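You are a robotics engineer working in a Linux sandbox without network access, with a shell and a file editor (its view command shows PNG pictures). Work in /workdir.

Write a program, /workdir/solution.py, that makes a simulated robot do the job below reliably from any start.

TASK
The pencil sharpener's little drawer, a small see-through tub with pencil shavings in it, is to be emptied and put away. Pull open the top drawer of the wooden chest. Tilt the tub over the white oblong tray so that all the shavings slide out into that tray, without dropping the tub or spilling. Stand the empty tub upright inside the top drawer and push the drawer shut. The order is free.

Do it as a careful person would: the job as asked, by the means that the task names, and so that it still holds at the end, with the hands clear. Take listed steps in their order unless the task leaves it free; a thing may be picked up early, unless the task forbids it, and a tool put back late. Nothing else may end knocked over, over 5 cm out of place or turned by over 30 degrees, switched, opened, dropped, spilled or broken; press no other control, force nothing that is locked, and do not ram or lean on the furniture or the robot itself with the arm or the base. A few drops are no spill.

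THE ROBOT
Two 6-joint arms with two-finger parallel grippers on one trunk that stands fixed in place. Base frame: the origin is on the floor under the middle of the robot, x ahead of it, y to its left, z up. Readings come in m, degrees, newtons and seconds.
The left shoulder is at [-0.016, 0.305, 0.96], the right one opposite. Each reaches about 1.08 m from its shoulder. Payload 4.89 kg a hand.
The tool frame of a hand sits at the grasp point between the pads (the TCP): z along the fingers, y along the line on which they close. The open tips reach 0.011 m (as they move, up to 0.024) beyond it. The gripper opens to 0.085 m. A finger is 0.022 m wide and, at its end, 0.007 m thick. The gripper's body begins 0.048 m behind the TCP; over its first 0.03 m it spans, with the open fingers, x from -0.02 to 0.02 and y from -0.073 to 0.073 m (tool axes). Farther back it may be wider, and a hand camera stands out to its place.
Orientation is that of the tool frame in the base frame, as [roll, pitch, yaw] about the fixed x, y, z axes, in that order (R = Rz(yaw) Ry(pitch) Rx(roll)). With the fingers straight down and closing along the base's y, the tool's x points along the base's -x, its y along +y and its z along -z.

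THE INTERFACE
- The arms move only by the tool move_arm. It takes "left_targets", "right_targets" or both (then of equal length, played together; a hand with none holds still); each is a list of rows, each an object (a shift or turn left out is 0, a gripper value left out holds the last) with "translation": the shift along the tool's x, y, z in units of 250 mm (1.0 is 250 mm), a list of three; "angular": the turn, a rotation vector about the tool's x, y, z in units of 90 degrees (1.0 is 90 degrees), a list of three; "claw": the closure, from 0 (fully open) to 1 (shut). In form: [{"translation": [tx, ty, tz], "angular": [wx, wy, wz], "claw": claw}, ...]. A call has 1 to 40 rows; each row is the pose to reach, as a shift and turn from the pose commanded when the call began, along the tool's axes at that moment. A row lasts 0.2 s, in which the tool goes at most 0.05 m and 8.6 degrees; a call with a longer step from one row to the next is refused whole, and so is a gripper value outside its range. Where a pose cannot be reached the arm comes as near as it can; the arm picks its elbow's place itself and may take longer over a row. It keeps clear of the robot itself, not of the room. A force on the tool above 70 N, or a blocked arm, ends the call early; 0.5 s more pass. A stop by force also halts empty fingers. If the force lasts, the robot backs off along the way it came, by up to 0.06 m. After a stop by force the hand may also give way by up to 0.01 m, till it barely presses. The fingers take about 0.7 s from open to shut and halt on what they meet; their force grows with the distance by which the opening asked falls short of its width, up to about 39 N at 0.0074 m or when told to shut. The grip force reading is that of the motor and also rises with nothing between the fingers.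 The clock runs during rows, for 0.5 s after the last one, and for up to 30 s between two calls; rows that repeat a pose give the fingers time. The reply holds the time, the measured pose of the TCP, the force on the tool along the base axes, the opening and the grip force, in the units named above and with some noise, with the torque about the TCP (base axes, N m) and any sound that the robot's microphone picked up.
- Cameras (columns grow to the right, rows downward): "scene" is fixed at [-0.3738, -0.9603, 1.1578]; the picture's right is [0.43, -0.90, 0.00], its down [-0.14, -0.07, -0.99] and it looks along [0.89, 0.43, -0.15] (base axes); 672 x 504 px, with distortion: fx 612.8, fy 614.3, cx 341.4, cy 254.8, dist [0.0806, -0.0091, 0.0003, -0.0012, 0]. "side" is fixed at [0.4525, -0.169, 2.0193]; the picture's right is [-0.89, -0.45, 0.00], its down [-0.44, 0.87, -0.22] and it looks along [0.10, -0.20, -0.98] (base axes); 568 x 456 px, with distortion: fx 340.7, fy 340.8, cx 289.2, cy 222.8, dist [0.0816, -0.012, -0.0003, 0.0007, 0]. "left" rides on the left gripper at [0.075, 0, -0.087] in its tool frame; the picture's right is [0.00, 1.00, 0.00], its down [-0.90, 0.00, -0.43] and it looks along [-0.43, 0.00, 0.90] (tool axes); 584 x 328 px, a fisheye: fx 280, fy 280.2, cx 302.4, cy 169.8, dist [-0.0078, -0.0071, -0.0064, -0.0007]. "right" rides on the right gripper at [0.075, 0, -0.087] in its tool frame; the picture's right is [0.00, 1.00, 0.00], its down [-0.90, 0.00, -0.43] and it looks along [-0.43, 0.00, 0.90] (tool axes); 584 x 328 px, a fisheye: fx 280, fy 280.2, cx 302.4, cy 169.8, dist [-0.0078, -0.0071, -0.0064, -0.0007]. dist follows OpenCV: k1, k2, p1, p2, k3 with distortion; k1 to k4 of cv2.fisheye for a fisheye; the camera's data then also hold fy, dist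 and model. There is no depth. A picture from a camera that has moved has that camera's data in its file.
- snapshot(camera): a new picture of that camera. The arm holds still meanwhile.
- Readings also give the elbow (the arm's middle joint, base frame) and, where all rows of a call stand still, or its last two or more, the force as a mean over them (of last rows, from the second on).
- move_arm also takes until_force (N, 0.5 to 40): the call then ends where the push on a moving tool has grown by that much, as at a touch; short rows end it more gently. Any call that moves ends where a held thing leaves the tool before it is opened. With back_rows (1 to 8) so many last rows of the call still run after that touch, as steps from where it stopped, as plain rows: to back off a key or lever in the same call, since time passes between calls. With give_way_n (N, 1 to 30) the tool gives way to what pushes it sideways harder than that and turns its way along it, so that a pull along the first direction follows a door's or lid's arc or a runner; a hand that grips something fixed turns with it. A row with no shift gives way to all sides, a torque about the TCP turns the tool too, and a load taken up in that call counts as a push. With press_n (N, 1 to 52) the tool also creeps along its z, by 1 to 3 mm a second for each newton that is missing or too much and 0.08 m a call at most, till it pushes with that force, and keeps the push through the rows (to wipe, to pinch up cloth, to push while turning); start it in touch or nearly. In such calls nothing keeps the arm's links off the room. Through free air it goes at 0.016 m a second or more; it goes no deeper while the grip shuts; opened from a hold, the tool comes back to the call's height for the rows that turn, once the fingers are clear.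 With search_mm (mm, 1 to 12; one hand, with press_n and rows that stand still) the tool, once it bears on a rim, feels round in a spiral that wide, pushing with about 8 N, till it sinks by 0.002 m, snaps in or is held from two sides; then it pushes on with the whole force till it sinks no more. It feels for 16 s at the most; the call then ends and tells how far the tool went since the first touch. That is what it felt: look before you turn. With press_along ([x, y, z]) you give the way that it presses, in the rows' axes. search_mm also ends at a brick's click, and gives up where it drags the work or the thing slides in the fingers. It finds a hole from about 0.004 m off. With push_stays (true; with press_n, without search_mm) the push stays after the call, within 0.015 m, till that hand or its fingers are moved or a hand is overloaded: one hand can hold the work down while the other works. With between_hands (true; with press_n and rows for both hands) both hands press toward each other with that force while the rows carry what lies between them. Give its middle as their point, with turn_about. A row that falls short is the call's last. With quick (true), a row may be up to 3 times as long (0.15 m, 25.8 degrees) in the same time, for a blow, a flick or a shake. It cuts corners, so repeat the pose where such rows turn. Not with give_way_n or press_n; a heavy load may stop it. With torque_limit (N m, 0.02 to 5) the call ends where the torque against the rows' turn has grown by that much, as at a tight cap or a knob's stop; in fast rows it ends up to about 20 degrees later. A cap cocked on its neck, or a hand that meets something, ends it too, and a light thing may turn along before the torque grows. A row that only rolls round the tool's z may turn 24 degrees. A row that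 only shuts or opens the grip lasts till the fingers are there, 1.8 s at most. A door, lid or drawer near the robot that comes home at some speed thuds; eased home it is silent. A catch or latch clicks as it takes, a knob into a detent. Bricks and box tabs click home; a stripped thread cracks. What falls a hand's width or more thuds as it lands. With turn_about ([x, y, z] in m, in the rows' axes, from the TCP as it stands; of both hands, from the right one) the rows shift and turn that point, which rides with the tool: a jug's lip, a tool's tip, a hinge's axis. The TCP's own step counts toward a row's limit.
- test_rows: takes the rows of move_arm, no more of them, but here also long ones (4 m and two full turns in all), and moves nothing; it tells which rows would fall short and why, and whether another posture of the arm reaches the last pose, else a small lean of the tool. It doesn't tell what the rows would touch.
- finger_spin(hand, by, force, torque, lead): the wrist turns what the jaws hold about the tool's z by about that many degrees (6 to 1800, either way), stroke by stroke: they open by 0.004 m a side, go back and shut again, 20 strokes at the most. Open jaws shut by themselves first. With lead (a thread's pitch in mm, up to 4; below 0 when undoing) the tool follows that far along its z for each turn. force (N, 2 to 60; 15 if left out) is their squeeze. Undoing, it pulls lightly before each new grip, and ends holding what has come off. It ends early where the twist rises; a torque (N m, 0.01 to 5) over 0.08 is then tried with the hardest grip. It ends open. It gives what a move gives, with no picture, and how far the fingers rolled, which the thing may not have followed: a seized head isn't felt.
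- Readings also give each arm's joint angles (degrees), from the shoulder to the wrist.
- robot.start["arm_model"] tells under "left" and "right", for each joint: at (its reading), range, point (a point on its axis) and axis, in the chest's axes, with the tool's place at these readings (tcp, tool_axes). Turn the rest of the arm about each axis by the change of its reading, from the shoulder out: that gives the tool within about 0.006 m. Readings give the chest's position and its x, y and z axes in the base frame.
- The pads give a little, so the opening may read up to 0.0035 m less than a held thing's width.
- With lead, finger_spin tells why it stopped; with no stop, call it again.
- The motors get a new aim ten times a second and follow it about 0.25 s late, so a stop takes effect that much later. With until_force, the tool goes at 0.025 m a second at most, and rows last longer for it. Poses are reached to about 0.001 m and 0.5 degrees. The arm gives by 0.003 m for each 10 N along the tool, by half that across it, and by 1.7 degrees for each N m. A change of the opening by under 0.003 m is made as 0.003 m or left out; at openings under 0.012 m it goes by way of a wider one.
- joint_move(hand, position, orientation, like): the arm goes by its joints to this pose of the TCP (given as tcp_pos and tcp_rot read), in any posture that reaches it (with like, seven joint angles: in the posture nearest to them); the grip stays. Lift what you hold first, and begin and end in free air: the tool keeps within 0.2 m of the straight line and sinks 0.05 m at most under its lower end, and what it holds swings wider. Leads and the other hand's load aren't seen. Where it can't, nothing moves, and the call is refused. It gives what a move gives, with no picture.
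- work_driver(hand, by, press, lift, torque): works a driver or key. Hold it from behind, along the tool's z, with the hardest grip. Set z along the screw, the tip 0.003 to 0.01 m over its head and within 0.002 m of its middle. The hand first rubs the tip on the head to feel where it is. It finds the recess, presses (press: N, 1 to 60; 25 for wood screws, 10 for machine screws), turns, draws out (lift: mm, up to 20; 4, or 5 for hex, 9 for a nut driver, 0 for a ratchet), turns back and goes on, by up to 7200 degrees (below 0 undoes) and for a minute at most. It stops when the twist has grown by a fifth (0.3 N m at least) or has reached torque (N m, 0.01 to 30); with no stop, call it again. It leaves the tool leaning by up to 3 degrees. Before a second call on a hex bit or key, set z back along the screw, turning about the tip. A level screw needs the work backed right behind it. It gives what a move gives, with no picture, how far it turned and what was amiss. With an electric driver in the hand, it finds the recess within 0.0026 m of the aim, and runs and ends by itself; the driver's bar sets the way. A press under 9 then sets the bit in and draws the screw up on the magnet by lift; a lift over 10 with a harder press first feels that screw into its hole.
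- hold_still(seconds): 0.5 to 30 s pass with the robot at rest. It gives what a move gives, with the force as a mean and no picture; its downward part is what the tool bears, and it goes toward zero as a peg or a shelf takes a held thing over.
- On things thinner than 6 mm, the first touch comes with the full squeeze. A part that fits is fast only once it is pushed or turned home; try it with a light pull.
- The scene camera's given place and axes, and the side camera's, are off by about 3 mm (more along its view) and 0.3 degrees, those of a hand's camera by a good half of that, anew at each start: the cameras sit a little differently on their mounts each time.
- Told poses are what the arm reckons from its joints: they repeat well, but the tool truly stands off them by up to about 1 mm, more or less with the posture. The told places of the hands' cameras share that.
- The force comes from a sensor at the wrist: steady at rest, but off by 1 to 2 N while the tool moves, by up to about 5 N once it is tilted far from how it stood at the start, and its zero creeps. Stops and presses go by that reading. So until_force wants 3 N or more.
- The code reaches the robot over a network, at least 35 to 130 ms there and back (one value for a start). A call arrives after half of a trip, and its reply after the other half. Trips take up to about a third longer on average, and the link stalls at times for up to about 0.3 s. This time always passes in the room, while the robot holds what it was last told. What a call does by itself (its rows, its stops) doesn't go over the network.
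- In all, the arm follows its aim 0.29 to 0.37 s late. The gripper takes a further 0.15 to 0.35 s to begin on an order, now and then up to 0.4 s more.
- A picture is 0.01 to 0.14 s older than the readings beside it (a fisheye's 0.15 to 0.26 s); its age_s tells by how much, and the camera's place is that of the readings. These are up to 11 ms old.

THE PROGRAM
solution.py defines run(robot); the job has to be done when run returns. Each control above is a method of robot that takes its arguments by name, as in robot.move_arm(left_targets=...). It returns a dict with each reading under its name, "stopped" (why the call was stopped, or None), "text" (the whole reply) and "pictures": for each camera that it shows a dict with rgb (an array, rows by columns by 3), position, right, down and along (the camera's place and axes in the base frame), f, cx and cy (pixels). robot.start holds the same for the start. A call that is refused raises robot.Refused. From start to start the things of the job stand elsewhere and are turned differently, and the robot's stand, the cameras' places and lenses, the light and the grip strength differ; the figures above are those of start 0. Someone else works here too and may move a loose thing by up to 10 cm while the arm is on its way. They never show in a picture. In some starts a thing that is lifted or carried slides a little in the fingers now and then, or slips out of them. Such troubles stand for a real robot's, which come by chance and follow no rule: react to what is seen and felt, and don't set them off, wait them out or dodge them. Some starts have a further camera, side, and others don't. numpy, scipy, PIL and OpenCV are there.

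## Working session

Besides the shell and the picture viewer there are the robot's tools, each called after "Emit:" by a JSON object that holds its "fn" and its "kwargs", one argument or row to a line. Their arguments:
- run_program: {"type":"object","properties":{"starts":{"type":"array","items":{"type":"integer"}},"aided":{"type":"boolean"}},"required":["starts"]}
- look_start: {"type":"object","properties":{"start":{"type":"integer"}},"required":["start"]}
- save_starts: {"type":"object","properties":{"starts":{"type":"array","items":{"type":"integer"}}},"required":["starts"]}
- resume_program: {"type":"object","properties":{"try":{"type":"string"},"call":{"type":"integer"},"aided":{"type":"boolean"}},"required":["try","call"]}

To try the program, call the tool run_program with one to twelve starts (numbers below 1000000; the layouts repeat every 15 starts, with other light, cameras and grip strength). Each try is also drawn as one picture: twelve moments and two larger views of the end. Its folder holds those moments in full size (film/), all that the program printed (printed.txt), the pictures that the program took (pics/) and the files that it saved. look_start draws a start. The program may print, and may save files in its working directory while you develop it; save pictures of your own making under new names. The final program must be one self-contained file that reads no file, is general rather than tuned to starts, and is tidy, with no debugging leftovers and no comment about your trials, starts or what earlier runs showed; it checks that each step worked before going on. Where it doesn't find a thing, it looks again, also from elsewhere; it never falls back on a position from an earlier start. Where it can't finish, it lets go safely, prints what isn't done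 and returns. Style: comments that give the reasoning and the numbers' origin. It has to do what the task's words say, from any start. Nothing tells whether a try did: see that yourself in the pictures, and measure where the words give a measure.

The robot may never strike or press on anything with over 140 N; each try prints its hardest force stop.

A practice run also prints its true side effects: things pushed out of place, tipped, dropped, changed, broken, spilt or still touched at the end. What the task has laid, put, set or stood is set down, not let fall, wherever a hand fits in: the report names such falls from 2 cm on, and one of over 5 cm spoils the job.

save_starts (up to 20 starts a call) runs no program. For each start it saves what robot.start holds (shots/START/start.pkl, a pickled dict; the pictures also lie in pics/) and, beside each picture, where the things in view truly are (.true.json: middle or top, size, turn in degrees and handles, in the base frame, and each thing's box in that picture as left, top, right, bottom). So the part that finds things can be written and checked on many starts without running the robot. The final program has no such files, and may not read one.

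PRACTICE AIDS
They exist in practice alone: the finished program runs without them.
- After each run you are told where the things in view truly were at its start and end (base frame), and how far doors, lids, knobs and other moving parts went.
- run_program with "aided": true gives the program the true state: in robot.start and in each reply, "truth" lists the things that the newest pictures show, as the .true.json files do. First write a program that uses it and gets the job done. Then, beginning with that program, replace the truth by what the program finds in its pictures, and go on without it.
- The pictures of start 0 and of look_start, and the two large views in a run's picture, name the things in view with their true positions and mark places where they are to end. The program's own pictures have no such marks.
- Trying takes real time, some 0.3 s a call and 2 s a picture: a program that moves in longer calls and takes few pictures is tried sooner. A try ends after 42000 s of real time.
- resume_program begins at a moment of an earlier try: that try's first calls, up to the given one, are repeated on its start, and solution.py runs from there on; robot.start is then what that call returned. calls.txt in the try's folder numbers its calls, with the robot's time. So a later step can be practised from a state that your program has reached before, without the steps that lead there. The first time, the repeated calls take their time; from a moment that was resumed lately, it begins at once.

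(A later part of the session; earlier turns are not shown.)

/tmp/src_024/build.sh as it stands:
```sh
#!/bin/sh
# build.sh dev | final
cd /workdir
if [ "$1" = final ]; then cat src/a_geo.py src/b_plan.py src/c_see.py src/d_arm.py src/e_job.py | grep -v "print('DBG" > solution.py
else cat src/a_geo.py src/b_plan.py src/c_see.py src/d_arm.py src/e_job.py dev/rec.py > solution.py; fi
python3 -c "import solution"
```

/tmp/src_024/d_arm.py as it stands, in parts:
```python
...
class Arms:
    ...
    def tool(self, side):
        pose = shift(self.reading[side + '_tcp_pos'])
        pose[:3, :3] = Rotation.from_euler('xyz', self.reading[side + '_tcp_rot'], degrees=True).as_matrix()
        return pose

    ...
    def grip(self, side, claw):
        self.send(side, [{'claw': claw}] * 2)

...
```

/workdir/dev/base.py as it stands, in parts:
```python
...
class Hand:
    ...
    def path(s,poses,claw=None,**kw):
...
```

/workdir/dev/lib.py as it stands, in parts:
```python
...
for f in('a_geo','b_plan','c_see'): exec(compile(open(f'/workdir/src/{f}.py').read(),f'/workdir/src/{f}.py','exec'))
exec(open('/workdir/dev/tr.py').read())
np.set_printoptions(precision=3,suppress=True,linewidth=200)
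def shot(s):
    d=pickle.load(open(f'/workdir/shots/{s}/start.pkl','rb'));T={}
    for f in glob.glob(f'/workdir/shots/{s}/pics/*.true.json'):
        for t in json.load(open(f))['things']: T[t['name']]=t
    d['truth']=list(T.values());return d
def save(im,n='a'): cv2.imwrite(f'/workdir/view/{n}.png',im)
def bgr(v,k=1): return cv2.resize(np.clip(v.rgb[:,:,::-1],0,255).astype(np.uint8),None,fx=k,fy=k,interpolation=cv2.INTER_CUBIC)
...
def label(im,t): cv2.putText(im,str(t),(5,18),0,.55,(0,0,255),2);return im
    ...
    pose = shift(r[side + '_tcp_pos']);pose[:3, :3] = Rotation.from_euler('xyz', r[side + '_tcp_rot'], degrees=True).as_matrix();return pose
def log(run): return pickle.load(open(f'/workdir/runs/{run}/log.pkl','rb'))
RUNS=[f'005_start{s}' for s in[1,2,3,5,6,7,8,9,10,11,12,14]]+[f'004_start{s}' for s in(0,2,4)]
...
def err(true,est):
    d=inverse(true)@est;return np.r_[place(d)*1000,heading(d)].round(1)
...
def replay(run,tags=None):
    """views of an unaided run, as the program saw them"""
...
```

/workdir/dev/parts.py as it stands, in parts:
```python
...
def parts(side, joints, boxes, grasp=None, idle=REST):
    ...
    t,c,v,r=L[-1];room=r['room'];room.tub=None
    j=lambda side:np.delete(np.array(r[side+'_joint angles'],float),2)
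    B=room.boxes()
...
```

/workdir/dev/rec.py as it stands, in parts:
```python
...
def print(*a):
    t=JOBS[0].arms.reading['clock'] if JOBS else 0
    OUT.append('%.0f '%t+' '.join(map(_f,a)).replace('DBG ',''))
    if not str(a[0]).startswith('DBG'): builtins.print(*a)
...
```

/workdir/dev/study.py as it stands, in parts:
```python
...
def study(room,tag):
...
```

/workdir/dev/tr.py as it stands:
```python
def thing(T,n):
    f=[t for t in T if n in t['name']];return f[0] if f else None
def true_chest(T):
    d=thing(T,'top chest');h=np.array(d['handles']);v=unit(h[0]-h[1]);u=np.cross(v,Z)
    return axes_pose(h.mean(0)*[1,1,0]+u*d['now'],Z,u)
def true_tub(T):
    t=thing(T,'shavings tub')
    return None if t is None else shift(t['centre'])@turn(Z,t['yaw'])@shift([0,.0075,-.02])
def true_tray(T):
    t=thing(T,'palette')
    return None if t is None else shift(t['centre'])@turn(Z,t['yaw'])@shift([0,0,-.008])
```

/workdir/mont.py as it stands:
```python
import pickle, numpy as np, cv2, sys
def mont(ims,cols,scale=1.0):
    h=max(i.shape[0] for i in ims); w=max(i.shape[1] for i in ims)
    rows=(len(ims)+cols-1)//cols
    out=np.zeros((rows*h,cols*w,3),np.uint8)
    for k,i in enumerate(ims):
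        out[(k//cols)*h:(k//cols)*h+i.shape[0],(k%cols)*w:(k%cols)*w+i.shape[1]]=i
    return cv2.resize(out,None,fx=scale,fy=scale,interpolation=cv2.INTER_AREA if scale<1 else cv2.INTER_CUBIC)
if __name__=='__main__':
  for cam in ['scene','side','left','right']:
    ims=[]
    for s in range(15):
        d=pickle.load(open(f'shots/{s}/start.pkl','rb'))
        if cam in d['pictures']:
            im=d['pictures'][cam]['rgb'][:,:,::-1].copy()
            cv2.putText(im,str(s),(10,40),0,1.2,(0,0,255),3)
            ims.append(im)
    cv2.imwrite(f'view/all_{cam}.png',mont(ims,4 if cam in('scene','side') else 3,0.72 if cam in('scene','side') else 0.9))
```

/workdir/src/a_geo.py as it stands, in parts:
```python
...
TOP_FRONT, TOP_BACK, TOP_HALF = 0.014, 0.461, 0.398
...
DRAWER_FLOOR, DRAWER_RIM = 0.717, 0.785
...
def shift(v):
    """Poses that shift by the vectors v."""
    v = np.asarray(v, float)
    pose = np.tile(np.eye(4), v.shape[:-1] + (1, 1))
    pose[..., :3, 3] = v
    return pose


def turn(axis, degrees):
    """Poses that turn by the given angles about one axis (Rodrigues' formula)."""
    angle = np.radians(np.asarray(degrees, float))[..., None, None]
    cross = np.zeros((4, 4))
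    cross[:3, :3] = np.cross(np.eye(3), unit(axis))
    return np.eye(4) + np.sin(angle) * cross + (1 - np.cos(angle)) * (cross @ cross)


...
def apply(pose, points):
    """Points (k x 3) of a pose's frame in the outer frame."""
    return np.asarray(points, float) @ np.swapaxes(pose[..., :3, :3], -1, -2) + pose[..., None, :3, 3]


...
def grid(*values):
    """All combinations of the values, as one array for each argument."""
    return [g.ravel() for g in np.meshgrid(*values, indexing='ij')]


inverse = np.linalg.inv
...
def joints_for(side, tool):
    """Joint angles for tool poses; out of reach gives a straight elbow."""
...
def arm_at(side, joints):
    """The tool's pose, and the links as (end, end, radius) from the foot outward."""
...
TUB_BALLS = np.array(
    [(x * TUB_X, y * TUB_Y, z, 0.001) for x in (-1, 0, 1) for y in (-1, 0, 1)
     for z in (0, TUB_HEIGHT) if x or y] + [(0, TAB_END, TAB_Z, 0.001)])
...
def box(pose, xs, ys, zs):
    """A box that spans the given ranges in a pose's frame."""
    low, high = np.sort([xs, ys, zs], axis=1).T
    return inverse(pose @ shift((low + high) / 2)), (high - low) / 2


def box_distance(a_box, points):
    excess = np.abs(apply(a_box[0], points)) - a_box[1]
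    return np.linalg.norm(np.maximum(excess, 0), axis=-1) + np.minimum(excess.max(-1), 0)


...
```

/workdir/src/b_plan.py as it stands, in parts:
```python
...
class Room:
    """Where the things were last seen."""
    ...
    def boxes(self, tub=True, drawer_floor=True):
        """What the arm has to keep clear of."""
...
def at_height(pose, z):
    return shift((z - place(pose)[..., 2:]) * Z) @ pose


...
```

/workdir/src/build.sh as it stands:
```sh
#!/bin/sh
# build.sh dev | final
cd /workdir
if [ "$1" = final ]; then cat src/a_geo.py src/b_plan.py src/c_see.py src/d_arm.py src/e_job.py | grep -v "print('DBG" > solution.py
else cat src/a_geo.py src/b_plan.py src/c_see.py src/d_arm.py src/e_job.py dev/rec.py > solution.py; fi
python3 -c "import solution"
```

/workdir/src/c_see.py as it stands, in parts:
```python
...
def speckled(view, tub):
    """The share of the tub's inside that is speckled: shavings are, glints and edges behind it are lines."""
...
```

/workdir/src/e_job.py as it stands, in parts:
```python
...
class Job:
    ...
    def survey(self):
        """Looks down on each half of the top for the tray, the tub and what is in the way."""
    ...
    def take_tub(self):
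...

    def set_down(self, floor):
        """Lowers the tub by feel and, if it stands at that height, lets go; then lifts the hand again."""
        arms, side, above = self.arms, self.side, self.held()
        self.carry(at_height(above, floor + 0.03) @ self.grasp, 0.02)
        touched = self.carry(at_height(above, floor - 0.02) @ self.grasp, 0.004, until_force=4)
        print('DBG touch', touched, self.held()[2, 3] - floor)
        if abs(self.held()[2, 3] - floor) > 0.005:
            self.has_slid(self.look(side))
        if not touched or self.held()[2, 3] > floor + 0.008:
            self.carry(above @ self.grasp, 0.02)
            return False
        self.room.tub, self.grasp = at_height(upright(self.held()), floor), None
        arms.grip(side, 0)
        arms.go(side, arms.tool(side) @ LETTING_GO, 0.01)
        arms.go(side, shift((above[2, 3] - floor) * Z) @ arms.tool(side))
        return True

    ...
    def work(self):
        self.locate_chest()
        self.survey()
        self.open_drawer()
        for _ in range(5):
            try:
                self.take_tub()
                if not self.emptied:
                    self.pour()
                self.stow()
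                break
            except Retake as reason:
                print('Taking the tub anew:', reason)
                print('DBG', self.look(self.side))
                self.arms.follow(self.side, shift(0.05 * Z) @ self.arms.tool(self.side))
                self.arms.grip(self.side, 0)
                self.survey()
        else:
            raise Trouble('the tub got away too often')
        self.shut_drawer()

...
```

View /workdir/view/a.png

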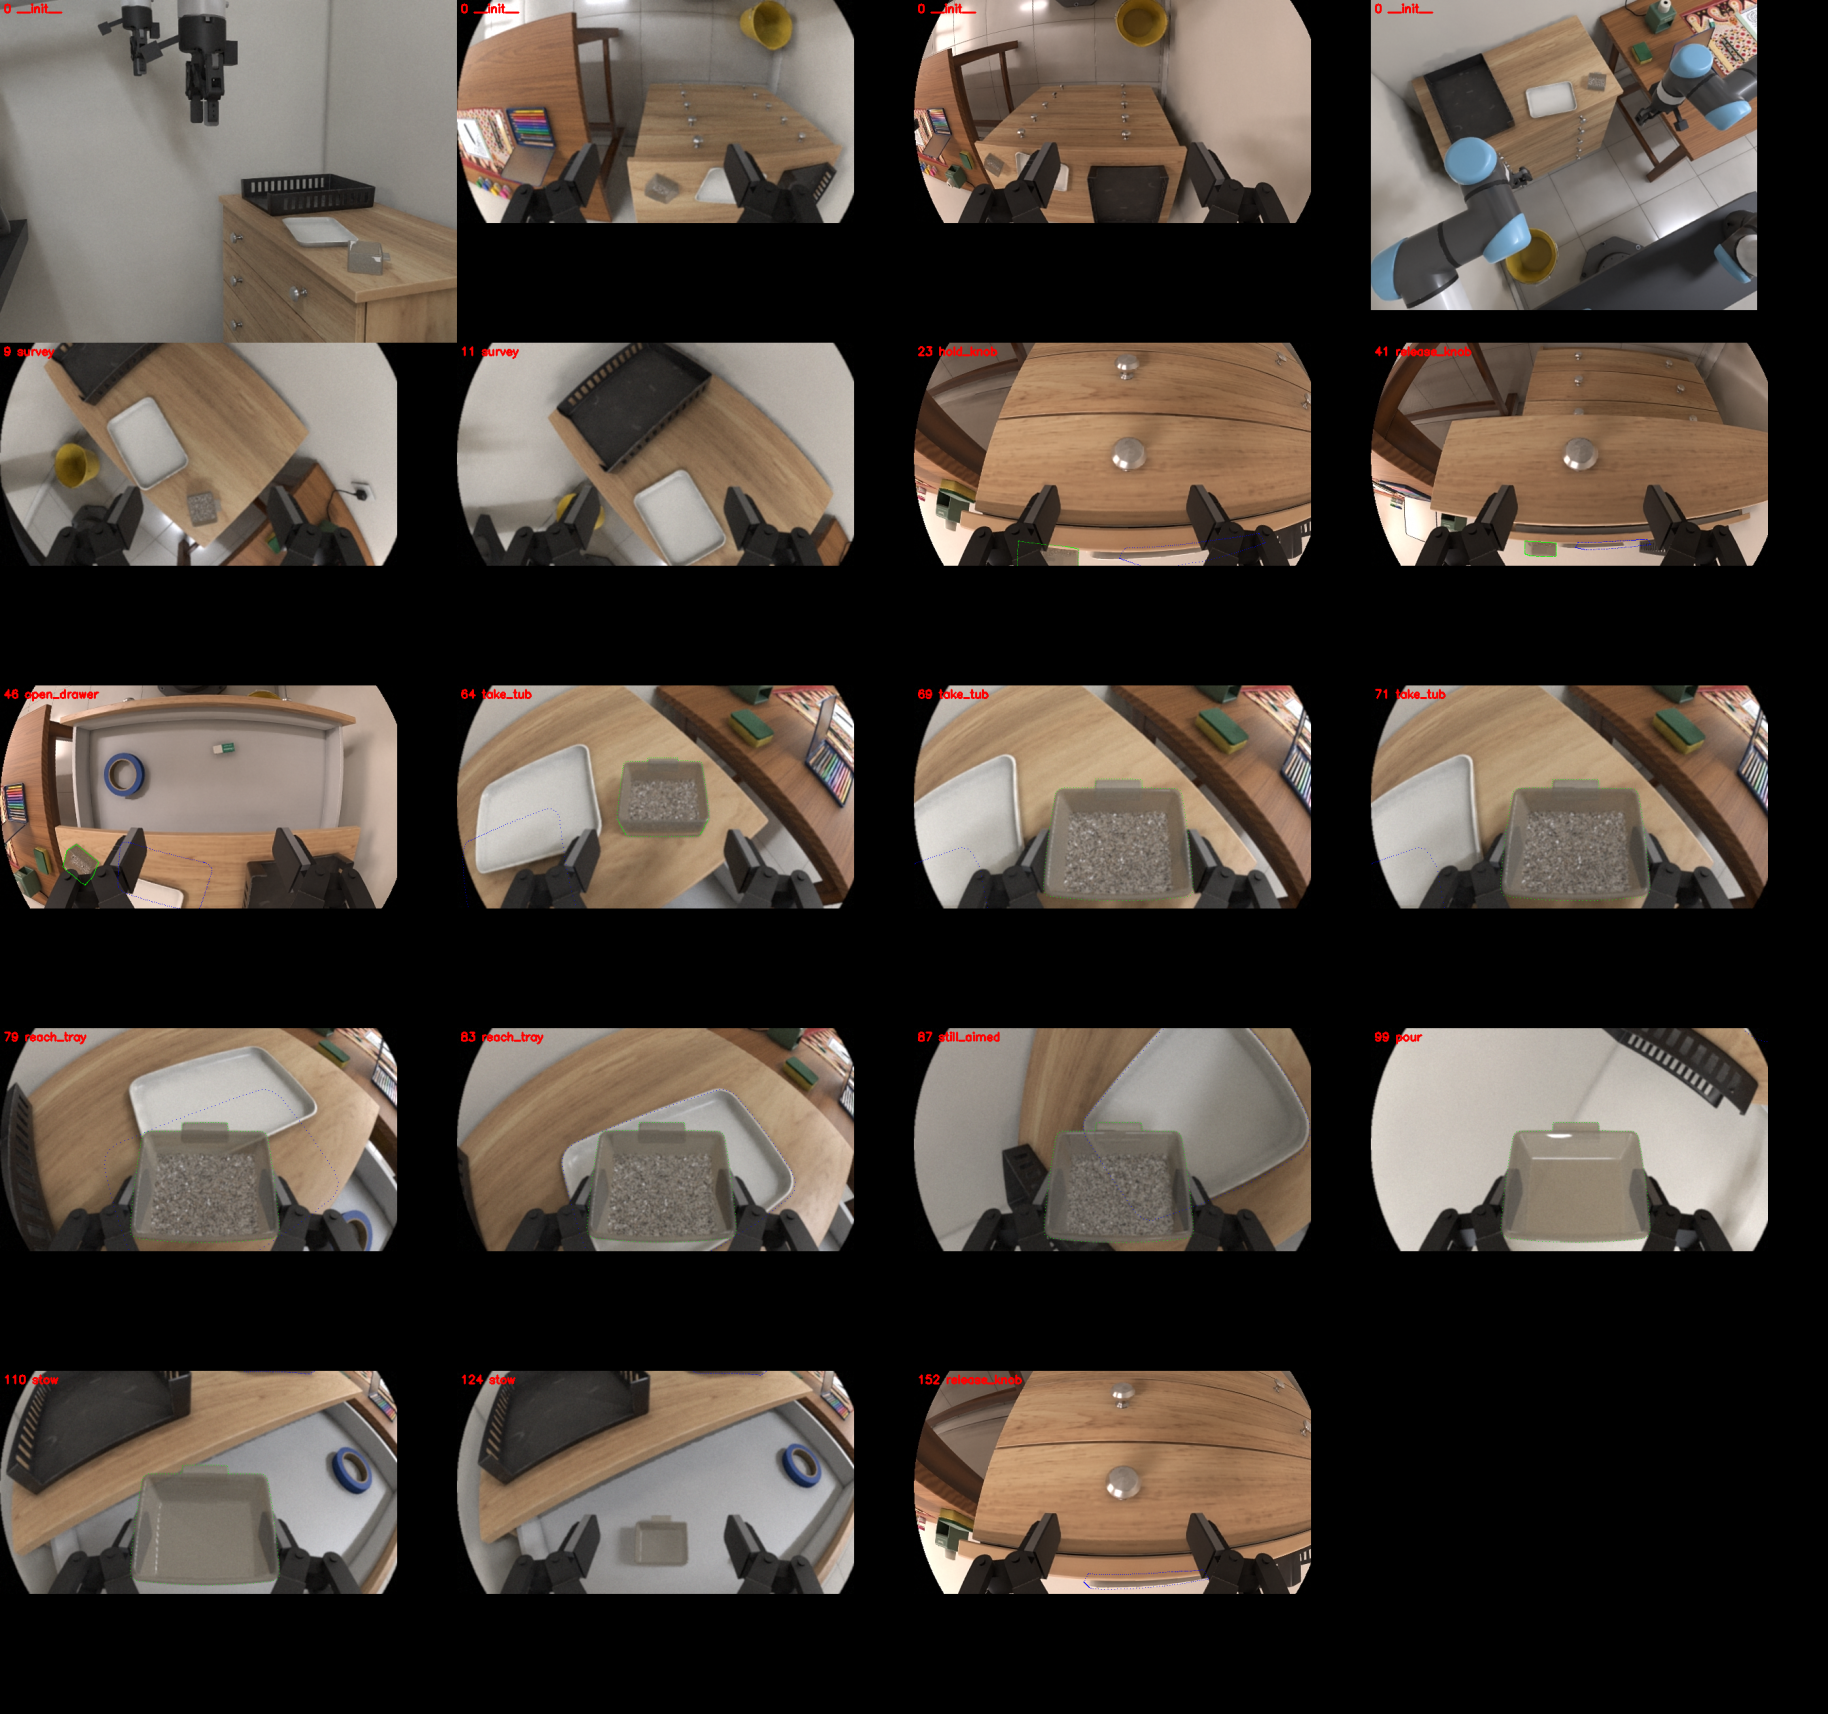

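```bash
cd /workdir && cat > dev/v_empty.py <<'E'
import sys;sys.path.insert(0,'/workdir/dev')
from lib import *
import os
ims=[]
for f in sorted(glob.glob('/workdir/runs/'+sys.argv[1])):
    run=os.path.basename(f)
    for t,c,v,r in replay(run,('pour','stow')):
        if r['grasp'] is not None: ims.append(label(bgr(v)[125:,170:440].copy(),run[9:]+' %.3f'%speckled(v,v.tool@inverse(r['grasp']))))
save(mont(ims,6,1))
E
python3 dev/v_empty.py '025*'
```

```text
(no output)
```

View /workdir/view/a.png

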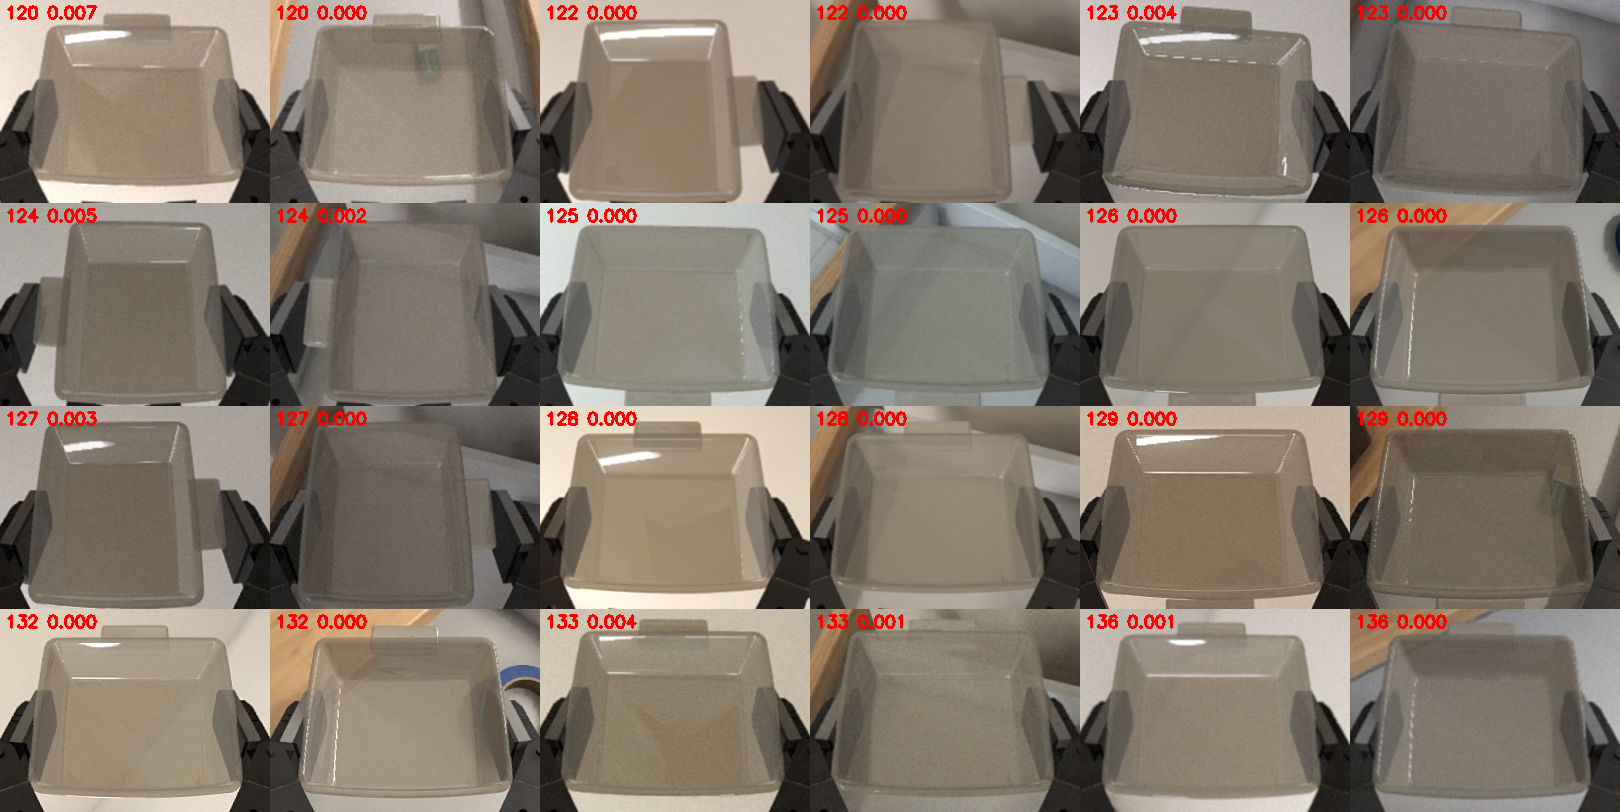

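```bash
cd /workdir && cp -r src /tmp/src_025 && cat > dev/study3.py <<'E'
import sys;sys.path.insert(0,'/workdir/dev')
from study import *
def rooms():
    R={}
    for pat,m in(('024*',.016),('025*',0)):
        for f in sorted(glob.glob('/workdir/runs/'+pat)):
            r=[r['room'] for t,c,p,r in pickle.load(open(f+'/log.pkl','rb')) if r['room'] and r['room']['tub'] is not None][0]
            r['clutter']=[(b[0],b[1]+[m,m,.003*(m>0)]) for b in r['clutter']];R[int(f.split('start')[1])%15]=r
    return R
def corners(room,k): return apply(room.tray,np.column_stack(grid(np.linspace(-.1,.1,9),np.linspace(-.07,.07,7),[.01]))) if k=='tray' else apply(room.tub,TUB_BALLS[:,:3])
def moved(r,k,a,d=.1):
    room=Room(r['chest']);vars(room).update(r)
    setattr(room,k,shift(d*(room.chest@turn(Z,a))[:3,0])@r[k])
    top=box(room.chest,(TOP_FRONT,TOP_BACK),(-TOP_HALF,TOP_HALF),(0,2));P=corners(room,k)
    if box_distance(top,P).max()>.012 or min(box_distance(b,P*[1,1,0]+[0,0,.87]).min() for b in room.clutter)<-.012: return
    if box_distance(box(room.tray,(-.1,.1),(-.07,.07),(-1,1)),corners(room,'tub')).min()<.01: return
    return room
if __name__=='__main__':
    import os
    if not os.path.exists('/tmp/rooms.pkl'): pickle.dump(rooms(),open('/tmp/rooms.pkl','wb'))
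    R=pickle.load(open('/tmp/rooms.pkl','rb'))
    for l in list(range(15))[int(sys.argv[1])::2]:
        for k in('tray','tub'):
            for a in range(0,360,45):
                room=moved(R[l],k,a)
                if room: study(room,f'{l} {k} {a}')
E
export OMP_NUM_THREADS=1 OPENBLAS_NUM_THREADS=1; python3 -c "
import sys;sys.path.insert(0,'dev')
from study3 import *
pickle.dump(rooms(),open('/tmp/rooms.pkl','wb'))"; (python3 dev/study3.py 0 >/tmp/o0 2>&1 &  python3 dev/study3.py 1 > /tmp/o1 2>&1; wait); cat /tmp/o0 /tmp/o1 | wc -l; grep -h "NO\|last 130\|Error" /tmp/o0 /tmp/o1; cat /tmp/o0 /tmp/o1 | awk '{print $NF}' | sort -n | tail -3
```

```text
118
2 tub 0 pull left -0.201 tilt 40 d 0.30 | NO PICK 0 [ 1.148 -0.141  0.84 ] 27.0 [0.883 0.118 0.84 ]
2 tub 45 pull left -0.201 tilt 40 d 0.30 | NO PICK 0 [ 1.119 -0.071  0.84 ] 27.0 [0.883 0.118 0.84 ]
2 tub 315 pull left -0.201 tilt 40 d 0.30 | NO PICK 0 [ 1.119 -0.212  0.84 ] 27.0 [0.883 0.118 0.84 ]
10 tub 0 pull left -0.201 tilt 40 d 0.30 | NO PICK 0 [ 1.113 -0.126  0.84 ] 17.0 [0.925 0.064 0.84 ]
10 tub 45 pull left -0.201 tilt 40 d 0.30 | NO PICK 0 [ 1.084 -0.055  0.84 ] 17.0 [0.925 0.064 0.84 ]
3 tub 0 pull left -0.201 tilt 40 d 0.30 | NO PICK 0 [ 1.142 -0.093  0.84 ] 104.0 [ 0.874 -0.198  0.84 ]
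3 tub 45 pull left -0.201 tilt 40 d 0.30 | NO PICK 0 [ 1.112 -0.022  0.84 ] 104.0 [ 0.874 -0.198  0.84 ]
3 tub 315 pull left -0.201 tilt 40 d 0.30 | NO PICK 0 [ 1.112 -0.164  0.84 ] 104.0 [ 0.874 -0.198  0.84 ]
11 tray 0 pull left -0.201 tilt 50 d 0.30 | NO PICK 9 [ 0.893 -0.256  0.84 ] 131.0 [1.057 0.036 0.84 ]
9.6s
10.3s
10.7s
```

```bash
cd /workdir && python3 - <<'E'
p='src/e_job.py';s=open(p).read()
s=s.replace('''            try:
                self.take_tub()
''','''            try:
                self.survey()       # things may have been moved in the meantime
                self.take_tub()
''')
s=s.replace('''                self.arms.grip(self.side, 0)
                self.survey()
''','''                self.arms.grip(self.side, 0)
''')
open(p,'w').write(s)
E
src/build.sh dev; cat > dev/sum.sh <<'E'
#!/bin/bash
# sum.sh 026 : the least scores and anything unusual
cd /workdir/runs
grep "REPLY\|Taking\|Stopped\|Not done\|search\|Trace" $1_*/out.txt | grep -v "heard: click" | cut -c1-220 | sed 's/.out.txt//' | head -30
for k in top survey knob near aimed tray held stands; do echo -n "$k min "; cat $1_*/out.txt | awk -v k=$k '$2==k && $3+0==$3 {print $3}' | sort -n | head -2 | tr '\n' ' '; done; echo
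echo -n "tub min "; cat $1_*/out.txt | awk '$2=="survey"{print $4}' | sort -n | head -2 | tr '\n' ' '
echo -n "left max "; cat $1_*/out.txt | awk '$2=="left"{print $3}' | sort -n | tail -2 | tr '\n' ' '
echo -n "touch max "; cat $1_*/out.txt | awk '$2=="touch"{print $4}' | sort -n | tail -2 | tr '\n' ' '; echo
awk '$2=="held" && ($4>0.003 || $5>3.5 || $5<-3.5){print FILENAME,$0}' $1_*/out.txt
for f in $1_*/out.txt; do n=$(grep -c " pick \| survey " $f); [ $n -ne 3 ] && echo "$f picks+surveys $n"; done; true
E
chmod +x dev/sum.sh
```

```text
(no output)
```

Emit:
{"fn": "run_program", "kwargs": {
  "starts": [140,141,142,143,144,145,146,147,148,149,150,151]
}}

```text
start 140: the program ran to its end; ended at 143 s after 57 calls; force stops 0; side effects: none; picture: runs/026_start140/film.png
truly, at the start (base frame, m): top chest drawer middle [0.923, 0.1, 0.734], slid to 0.0 (shut 0.0, open 0.343); shavings tub middle [0.82, -0.24, 0.86], turned -156.0 degrees; palette tray middle [0.96, 0.015, 0.848], turned 15.0 degrees
truly, at the end (base frame, m): top chest drawer middle [0.923, 0.1, 0.734], slid to 0.0 (shut 0.0, open 0.343); shavings tub middle [0.888, 0.303, 0.737], turned 30.0 degrees; palette tray middle [0.96, 0.015, 0.848], turned 15.0 degrees
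truly, parts that move: top chest drawer slides from 0 (shut) to 343 (open) mm: 0 at the start, 0 to 299.1 on the way, 0 at the end; second chest drawer slides from 0 (shut) to 343 (open) mm: 0 at the start, 0 to 0 on the way, 0 at the end; third chest drawer slides from 0 (shut) to 343 (open) mm: -0 at the start, -0 to -0 on the way, -0 at the end; pencil tin lid turns from 0 (shut) to 104 (open) degrees: 104 at the start, 104 to 104 on the way, 104 at the end
The tub is emptied and stands in the shut drawer.

start 141: the program ran to its end; ended at 159 s after 60 calls; force stops 0; side effects: none; picture: runs/026_start141/film.png
truly, at the start (base frame, m): top chest drawer middle [0.873, 0.1, 0.734], slid to 0.0 (shut 0.0, open 0.343); shavings tub middle [0.894, -0.104, 0.86], turned -121.0 degrees; palette tray middle [0.893, 0.075, 0.848], turned -158.0 degrees
truly, at the end (base frame, m): top chest drawer middle [0.873, 0.1, 0.734], slid to -0.0 (shut 0.0, open 0.343); shavings tub middle [0.946, 0.135, 0.737], turned -135.0 degrees; palette tray middle [0.893, 0.075, 0.848], turned -158.0 degrees
truly, parts that move: top chest drawer slides from 0 (shut) to 343 (open) mm: 0 at the start, 0 to 294.2 on the way, -0 at the end; second chest drawer slides from 0 (shut) to 343 (open) mm: 0 at the start, 0 to 0 on the way, 0 at the end; third chest drawer slides from 0 (shut) to 343 (open) mm: -0 at the start, -0 to -0 on the way, -0 at the end
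The tub is emptied and stands in the shut drawer.

start 142: the program ran to its end; ended at 151 s after 59 calls; force stops 0; side effects: none; picture: runs/026_start142/film.png
truly, at the start (base frame, m): top chest drawer middle [0.823, 0.1, 0.734], slid to 0.0 (shut 0.0, open 0.343); shavings tub middle [1.029, -0.252, 0.86], turned 13.0 degrees; palette tray middle [0.9, 0.043, 0.848], turned 50.0 degrees
truly, at the end (base frame, m): top chest drawer middle [0.823, 0.1, 0.734], slid to 0.0 (shut 0.0, open 0.343); shavings tub middle [0.854, 0.311, 0.737], turned 91.0 degrees; palette tray middle [0.9, 0.043, 0.848], turned 50.0 degrees
truly, parts that move: top chest drawer slides from 0 (shut) to 343 (open) mm: 0 at the start, 0 to 291.1 on the way, 0 at the end; second chest drawer slides from 0 (shut) to 343 (open) mm: 0 at the start, 0 to 0 on the way, 0 at the end; third chest drawer slides from 0 (shut) to 343 (open) mm: -0 at the start, -0 to -0 on the way, -0 at the end
The tub is emptied and stands in the shut drawer.

start 143: the program ran to its end; ended at 152 s after 59 calls; force stops 0; side effects: none; picture: runs/026_start143/film.png
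truly, at the start (base frame, m): top chest drawer middle [0.923, 0.15, 0.734], slid to 0.0 (shut 0.0, open 0.343); shavings tub middle [0.796, -0.074, 0.86], turned 179.0 degrees; palette tray middle [0.932, -0.048, 0.848], turned -85.0 degrees
truly, at the end (base frame, m): top chest drawer middle [0.923, 0.15, 0.734], slid to 0.0 (shut 0.0, open 0.343); shavings tub middle [0.9, 0.396, 0.737], turned -164.0 degrees; palette tray middle [0.932, -0.048, 0.848], turned -85.0 degrees
truly, parts that move: top chest drawer slides from 0 (shut) to 343 (open) mm: 0 at the start, 0 to 296.3 on the way, 0 at the end; second chest drawer slides from 0 (shut) to 343 (open) mm: 0 at the start, 0 to 0 on the way, 0 at the end; third chest drawer slides from 0 (shut) to 343 (open) mm: -0 at the start, -0 to -0 on the way, -0 at the end
The tub is emptied and stands in the shut drawer.

start 144: the program ran to its end; ended at 136 s after 56 calls; force stops 0; side effects: none; picture: runs/026_start144/film.png
truly, at the start (base frame, m): top chest drawer middle [0.724, -0.582, 0.734], slid to 0.0 (shut 0.0, open 0.343); shavings tub middle [0.572, -0.791, 0.86], turned -34.0 degrees; palette tray middle [0.815, -0.718, 0.848], turned -1.0 degrees
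truly, at the end (base frame, m): top chest drawer middle [0.724, -0.582, 0.734], slid to 0.0 (shut 0.0, open 0.343); shavings tub middle [0.826, -0.391, 0.737], turned -16.0 degrees; palette tray middle [0.815, -0.718, 0.848], turned -1.0 degrees
truly, parts that move: top chest drawer slides from 0 (shut) to 343 (open) mm: 0 at the start, 0 to 238.3 on the way, 0 at the end; second chest drawer slides from 0 (shut) to 343 (open) mm: 0 at the start, 0 to 0 on the way, 0 at the end; third chest drawer slides from 0 (shut) to 343 (open) mm: -0 at the start, -0 to -0 on the way, -0 at the end
The tub is emptied and stands in the shut drawer.

start 145: the program ran to its end; ended at 155 s after 59 calls; force stops 0; side effects: none; picture: runs/026_start145/film.png
truly, at the start (base frame, m): top chest drawer middle [0.923, 0.15, 0.734], slid to 0.0 (shut 0.0, open 0.343); shavings tub middle [1.015, -0.133, 0.86], turned 18.0 degrees; palette tray middle [0.924, 0.064, 0.848], turned -171.0 degrees
truly, at the end (base frame, m): top chest drawer middle [0.923, 0.15, 0.734], slid to 0.0 (shut 0.0, open 0.343); shavings tub middle [0.903, 0.397, 0.737], turned 105.0 degrees; palette tray middle [0.924, 0.064, 0.848], turned -171.0 degrees
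truly, parts that move: top chest drawer slides from 0 (shut) to 343 (open) mm: 0 at the start, 0 to 298.1 on the way, 0 at the end; second chest drawer slides from 0 (shut) to 343 (open) mm: 0 at the start, 0 to 0 on the way, 0 at the end; third chest drawer slides from 0 (shut) to 343 (open) mm: -0 at the start, -0 to -0 on the way, -0 at the end
The tub is emptied and stands in the shut drawer.

start 146: the program ran to its end; ended at 156 s after 59 calls; force stops 0; side effects: none; picture: runs/026_start146/film.png
truly, at the start (base frame, m): top chest drawer middle [0.973, 0.1, 0.734], slid to 0.0 (shut 0.0, open 0.343); shavings tub middle [0.899, -0.249, 0.86], turned 130.0 degrees; palette tray middle [0.958, 0.036, 0.848], turned 55.0 degrees
truly, at the end (base frame, m): top chest drawer middle [0.973, 0.1, 0.734], slid to -0.0 (shut 0.0, open 0.343); shavings tub middle [0.97, 0.315, 0.737], turned -165.0 degrees; palette tray middle [0.958, 0.036, 0.848], turned 55.0 degrees
truly, parts that move: top chest drawer slides from 0 (shut) to 343 (open) mm: 0 at the start, 0 to 299 on the way, -0 at the end; second chest drawer slides from 0 (shut) to 343 (open) mm: 0 at the start, 0 to 0 on the way, 0 at the end; third chest drawer slides from 0 (shut) to 343 (open) mm: -0 at the start, -0 to -0 on the way, -0 at the end; pencil tin lid turns from 0 (shut) to 104 (open) degrees: 104 at the start, 104 to 104 on the way, 104 at the end
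The tub is emptied and stands in the shut drawer.

start 147: the program ran to its end; ended at 157 s after 61 calls; force stops 0; side effects: none; picture: runs/026_start147/film.png
truly, at the start (base frame, m): top chest drawer middle [0.823, 0.1, 0.734], slid to 0.0 (shut 0.0, open 0.343); shavings tub middle [0.79, -0.069, 0.86], turned 61.0 degrees; palette tray middle [0.972, -0.147, 0.848], turned 104.0 degrees
truly, at the end (base frame, m): top chest drawer middle [0.823, 0.1, 0.734], slid to -0.0 (shut 0.0, open 0.343); shavings tub middle [0.891, 0.004, 0.737], turned 45.0 degrees; palette tray middle [0.972, -0.147, 0.848], turned 104.0 degrees
truly, parts that move: top chest drawer slides from 0 (shut) to 343 (open) mm: 0 at the start, 0 to 285 on the way, -0 at the end; second chest drawer slides from 0 (shut) to 343 (open) mm: 0 at the start, 0 to 0 on the way, 0 at the end; third chest drawer slides from 0 (shut) to 343 (open) mm: -0 at the start, -0 to -0 on the way, -0 at the end
The tub is emptied and stands in the shut drawer.

start 148: the program ran to its end; ended at 151 s after 59 calls; force stops 0; side effects: none; picture: runs/026_start148/film.png
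truly, at the start (base frame, m): top chest drawer middle [0.823, 0.1, 0.734], slid to 0.0 (shut 0.0, open 0.343); shavings tub middle [0.801, -0.136, 0.86], turned 176.0 degrees; palette tray middle [0.949, 0.045, 0.848], turned -37.0 degrees
truly, at the end (base frame, m): top chest drawer middle [0.823, 0.1, 0.734], slid to 0.0 (shut 0.0, open 0.343); shavings tub middle [0.795, 0.377, 0.737], turned -165.0 degrees; palette tray middle [0.949, 0.045, 0.848], turned -37.0 degrees
truly, parts that move: top chest drawer slides from 0 (shut) to 343 (open) mm: 0 at the start, 0 to 290.2 on the way, 0 at the end; second chest drawer slides from 0 (shut) to 343 (open) mm: 0 at the start, 0 to 0 on the way, 0 at the end; third chest drawer slides from 0 (shut) to 343 (open) mm: -0 at the start, -0 to -0 on the way, -0 at the end
The tub is emptied and stands in the shut drawer.

start 149: the program ran to its end; ended at 136 s after 56 calls; force stops 0; side effects: none; picture: runs/026_start149/film.png
truly, at the start (base frame, m): top chest drawer middle [0.15, -0.973, 0.734], slid to 0.0 (shut 0.0, open 0.343); shavings tub middle [0.057, -0.866, 0.86], turned 101.0 degrees; palette tray middle [0.154, -1.128, 0.848], turned 86.0 degrees
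truly, at the end (base frame, m): top chest drawer middle [0.15, -0.973, 0.734], slid to 0.0 (shut 0.0, open 0.343); shavings tub middle [0.29, -0.946, 0.737], turned -90.0 degrees; palette tray middle [0.154, -1.128, 0.848], turned 86.0 degrees
truly, parts that move: top chest drawer slides from 0 (shut) to 343 (open) mm: 0 at the start, 0 to 217.1 on the way, 0 at the end; second chest drawer slides from 0 (shut) to 343 (open) mm: 0 at the start, 0 to 0 on the way, 0 at the end; third chest drawer slides from 0 (shut) to 343 (open) mm: -0 at the start, -0 to -0 on the way, -0 at the end
The tub is emptied and stands in the shut drawer.

start 150: the program ran to its end; ended at 146 s after 56 calls; force stops 0; side effects: none; picture: runs/026_start150/film.png
truly, at the start (base frame, m): top chest drawer middle [0.724, -0.582, 0.734], slid to 0.0 (shut 0.0, open 0.343); shavings tub middle [0.523, -0.851, 0.86], turned 163.0 degrees; palette tray middle [0.815, -0.707, 0.848], turned -67.0 degrees
truly, at the end (base frame, m): top chest drawer middle [0.724, -0.582, 0.734], slid to 0.0 (shut 0.0, open 0.343); shavings tub middle [0.821, -0.479, 0.737], turned -30.0 degrees; palette tray middle [0.815, -0.707, 0.848], turned -67.0 degrees
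truly, parts that move: top chest drawer slides from 0 (shut) to 343 (open) mm: 0 at the start, 0 to 234.1 on the way, 0 at the end; second chest drawer slides from 0 (shut) to 343 (open) mm: 0 at the start, 0 to 0 on the way, 0 at the end; third chest drawer slides from 0 (shut) to 343 (open) mm: -0 at the start, -0 to -0 on the way, -0 at the end; pencil tin lid turns from 0 (shut) to 104 (open) degrees: 104 at the start, 104 to 104 on the way, 104 at the end
The tub is emptied and stands in the shut drawer.

start 151: the program ran to its end; ended at 163 s after 60 calls; force stops 0; side effects: none; picture: runs/026_start151/film.png
truly, at the start (base frame, m): top chest drawer middle [0.923, 0.1, 0.734], slid to 0.0 (shut 0.0, open 0.343); shavings tub middle [0.849, -0.213, 0.86], turned 56.0 degrees; palette tray middle [0.86, 0.0, 0.848], turned 76.0 degrees
truly, at the end (base frame, m): top chest drawer middle [0.923, 0.1, 0.734], slid to 0.0 (shut 0.0, open 0.343); shavings tub middle [0.972, 0.247, 0.737], turned 60.0 degrees; palette tray middle [0.86, 0.0, 0.848], turned 76.0 degrees
truly, parts that move: top chest drawer slides from 0 (shut) to 343 (open) mm: 0 at the start, 0 to 299.6 on the way, 0 at the end; second chest drawer slides from 0 (shut) to 343 (open) mm: 0 at the start, 0 to 0 on the way, 0 at the end; third chest drawer slides from 0 (shut) to 343 (open) mm: -0 at the start, -0 to -0 on the way, -0 at the end
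The tub is emptied and stands in the shut drawer.
```

```bash
cd /workdir && dev/sum.sh 026
```

```text
026_start140:74 tray search 0.723 (0.0065 0.094)
026_start144:104 REPLY right 0.076 ['the right forearm leant on something, up to 80 N', 'hardest press of base, trunk or arm so far: 79 N', 'stops so far: 1', 'stopped in row 13 (right hand): the arm was blocked 
026_start144:106 REPLY right 0.085 ['hardest press of base, trunk or arm so far: 79 N', 'stops so far: 1']
026_start144:108 REPLY right 0.085 ['hardest press of base, trunk or arm so far: 79 N', 'stops so far: 1']
026_start144:110 REPLY right 0.085 ['hardest press of base, trunk or arm so far: 79 N', 'stops so far: 1']
026_start144:115 REPLY right 0.085 ['hardest press of base, trunk or arm so far: 79 N', 'stops so far: 1']
026_start144:117 REPLY right 0.085 ['hardest press of base, trunk or arm so far: 79 N', 'stops so far: 1']
026_start144:120 REPLY right 0.085 ['hardest press of base, trunk or arm so far: 79 N', 'stops so far: 1']
026_start144:121 REPLY right 0.034 ['hardest press of base, trunk or arm so far: 79 N', 'stops so far: 1']
026_start144:126 REPLY right 0.034 ['hardest press of base, trunk or arm so far: 79 N', 'stops so far: 1']
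026_start144:130 REPLY right 0.085 ['hardest press of base, trunk or arm so far: 79 N', 'stops so far: 1']
026_start144:132 REPLY right 0.085 ['hardest press of base, trunk or arm so far: 79 N', 'stops so far: 1']
026_start144:136 REPLY right 0.085 ['hardest press of base, trunk or arm so far: 79 N', 'stops so far: 1']
top min 0.316 0.327 survey min 0.754 0.764 knob min 0.444 0.487 near min 0.568 0.570 aimed min 0.675 0.820 tray min 0.623 0.745 held min 0.853 0.856 stands min 0.395 0.475 
tub min 0.346 0.406 left max 0.0091 0.0151 touch max 0.0007 0.0041 
```

```bash
cd /workdir && sed -n '/ left /,/stands 0/p' runs/026_start144/out.txt | cut -c1-900 | head -8; grep -l "leant\|hardest" runs/*/out.txt runs/*/printed.txt; cat > /tmp/t2.py <<'E'
import sys;sys.path.insert(0,'/workdir/dev')
from parts import *
L=list(replay('026_start144'))
T=shot(9)['truth']
for t,c,v,r in L:
  if t in('stow','set_down') and r['grasp'] is not None:
    room=r['room'];j=lambda side:np.delete(np.array(r[side+'_joint angles'],float),2)
    print(len(room.clutter),len(room.contents),room.opening,err(true_chest(T),room.chest))
    held=v.tool@inverse(r['grasp'])
    for z in (0.03,.01,0.004,0,-.005):
        q=joints_for('right',at_height(held,DRAWER_FLOOR+z)@r['grasp'])
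        print(t,z,q.round(),parts('right',q,room.boxes(tub=False,drawer_floor=False),r['grasp'],j('left')))
    for a,b,rad in arm_at('right',q)[1]: print(apply(inverse(room.chest),[a,b]).ravel(),a,b,rad)
E
python3 /tmp/t2.py; ls runs/026_start144/film
```

```text
84 left 0.0000
97 held 0.904 0.0006 -0.095 0.076
104 REPLY right 0.076 ['the right forearm leant on something, up to 80 N', 'hardest press of base, trunk or arm so far: 79 N', 'stops so far: 1', 'stopped in row 13 (right hand): the arm was blocked (forearm on something outside); the commanded pose is now the measured one']
105 touch True 0.0041
106 REPLY right 0.085 ['hardest press of base, trunk or arm so far: 79 N', 'stops so far: 1']
108 REPLY right 0.085 ['hardest press of base, trunk or arm so far: 79 N', 'stops so far: 1']
110 REPLY right 0.085 ['hardest press of base, trunk or arm so far: 79 N', 'stops so far: 1']
110 stands 0.395 (0.0033 1.478)
runs/026_start144/out.txt
1 3 0.23900192648469779 [ 3.  -0.2  0.  -0.1]
stow 0.03 [-14.  43. 115. 159.  36.  92.] [('box0', (0.004, -21)), ('box10', (0.009, -29)), ('box9', (0.021, -29)), ('box4', (0.024, 12))]
stow 0.01 [-14.  46. 114. 161.  36.  92.] [('box0', (0.004, -21)), ('box10', (0.008, -29)), ('box4', (0.008, 2)), ('box5', (0.013, 2))]
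stow 0.004 [-14.  46. 114. 162.  36.  92.] [('box4', (0.003, 2)), ('box0', (0.004, -21)), ('box10', (0.008, -29)), ('box5', (0.008, 2))]
stow 0 [-14.  47. 114. 163.  36.  92.] [('box4', (-0.001, 2)), ('box0', (0.004, -21)), ('box5', (0.005, 2)), ('box10', (0.008, -29))]
stow -0.005 [-14.  48. 114. 163.  36.  92.] [('box4', (-0.005, 2)), ('box5', (0.002, 2)), ('box0', (0.004, -21)), ('box10', (0.008, -29))]
[-0.414 -0.354  0.8   -0.414 -0.354  0.98 ] [ 0.06 -0.42  0.8 ] [ 0.06 -0.42  0.98] 0.07
[-0.489 -0.23   0.96  -0.221 -0.067  1.246] [ 0.094 -0.279  0.96 ] [ 0.4   -0.353  1.246] 0.065
[-0.221 -0.067  1.246 -0.156 -0.174  1.246] [ 0.4   -0.353  1.246] [ 0.37  -0.475  1.246] 0.065
[-0.145 -0.191  1.246 -0.035 -0.135  0.874] [ 0.366 -0.494  1.246] [ 0.483 -0.533  0.874] 0.048
[-0.04  -0.127  0.874 -0.122 -0.02   0.873] [ 0.485 -0.523  0.874] [ 0.502 -0.389  0.873] 0.048
[-0.122 -0.02   0.873 -0.018  0.029  0.885] [ 0.502 -0.389  0.873] [ 0.611 -0.428  0.885] 0.048
[-0.024  0.04   0.876 -0.102  0.173  0.765] [ 0.614 -0.417  0.876] [ 0.653 -0.268  0.765] 0.09
00_0s.png
01_19s.png
02_25s.png
03_41s.png
04_56s.png
05_61s.png
06_82s.png
07_90s.png
08_104s.png
09_117s.png
10_126s.png
11_136s.png
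```

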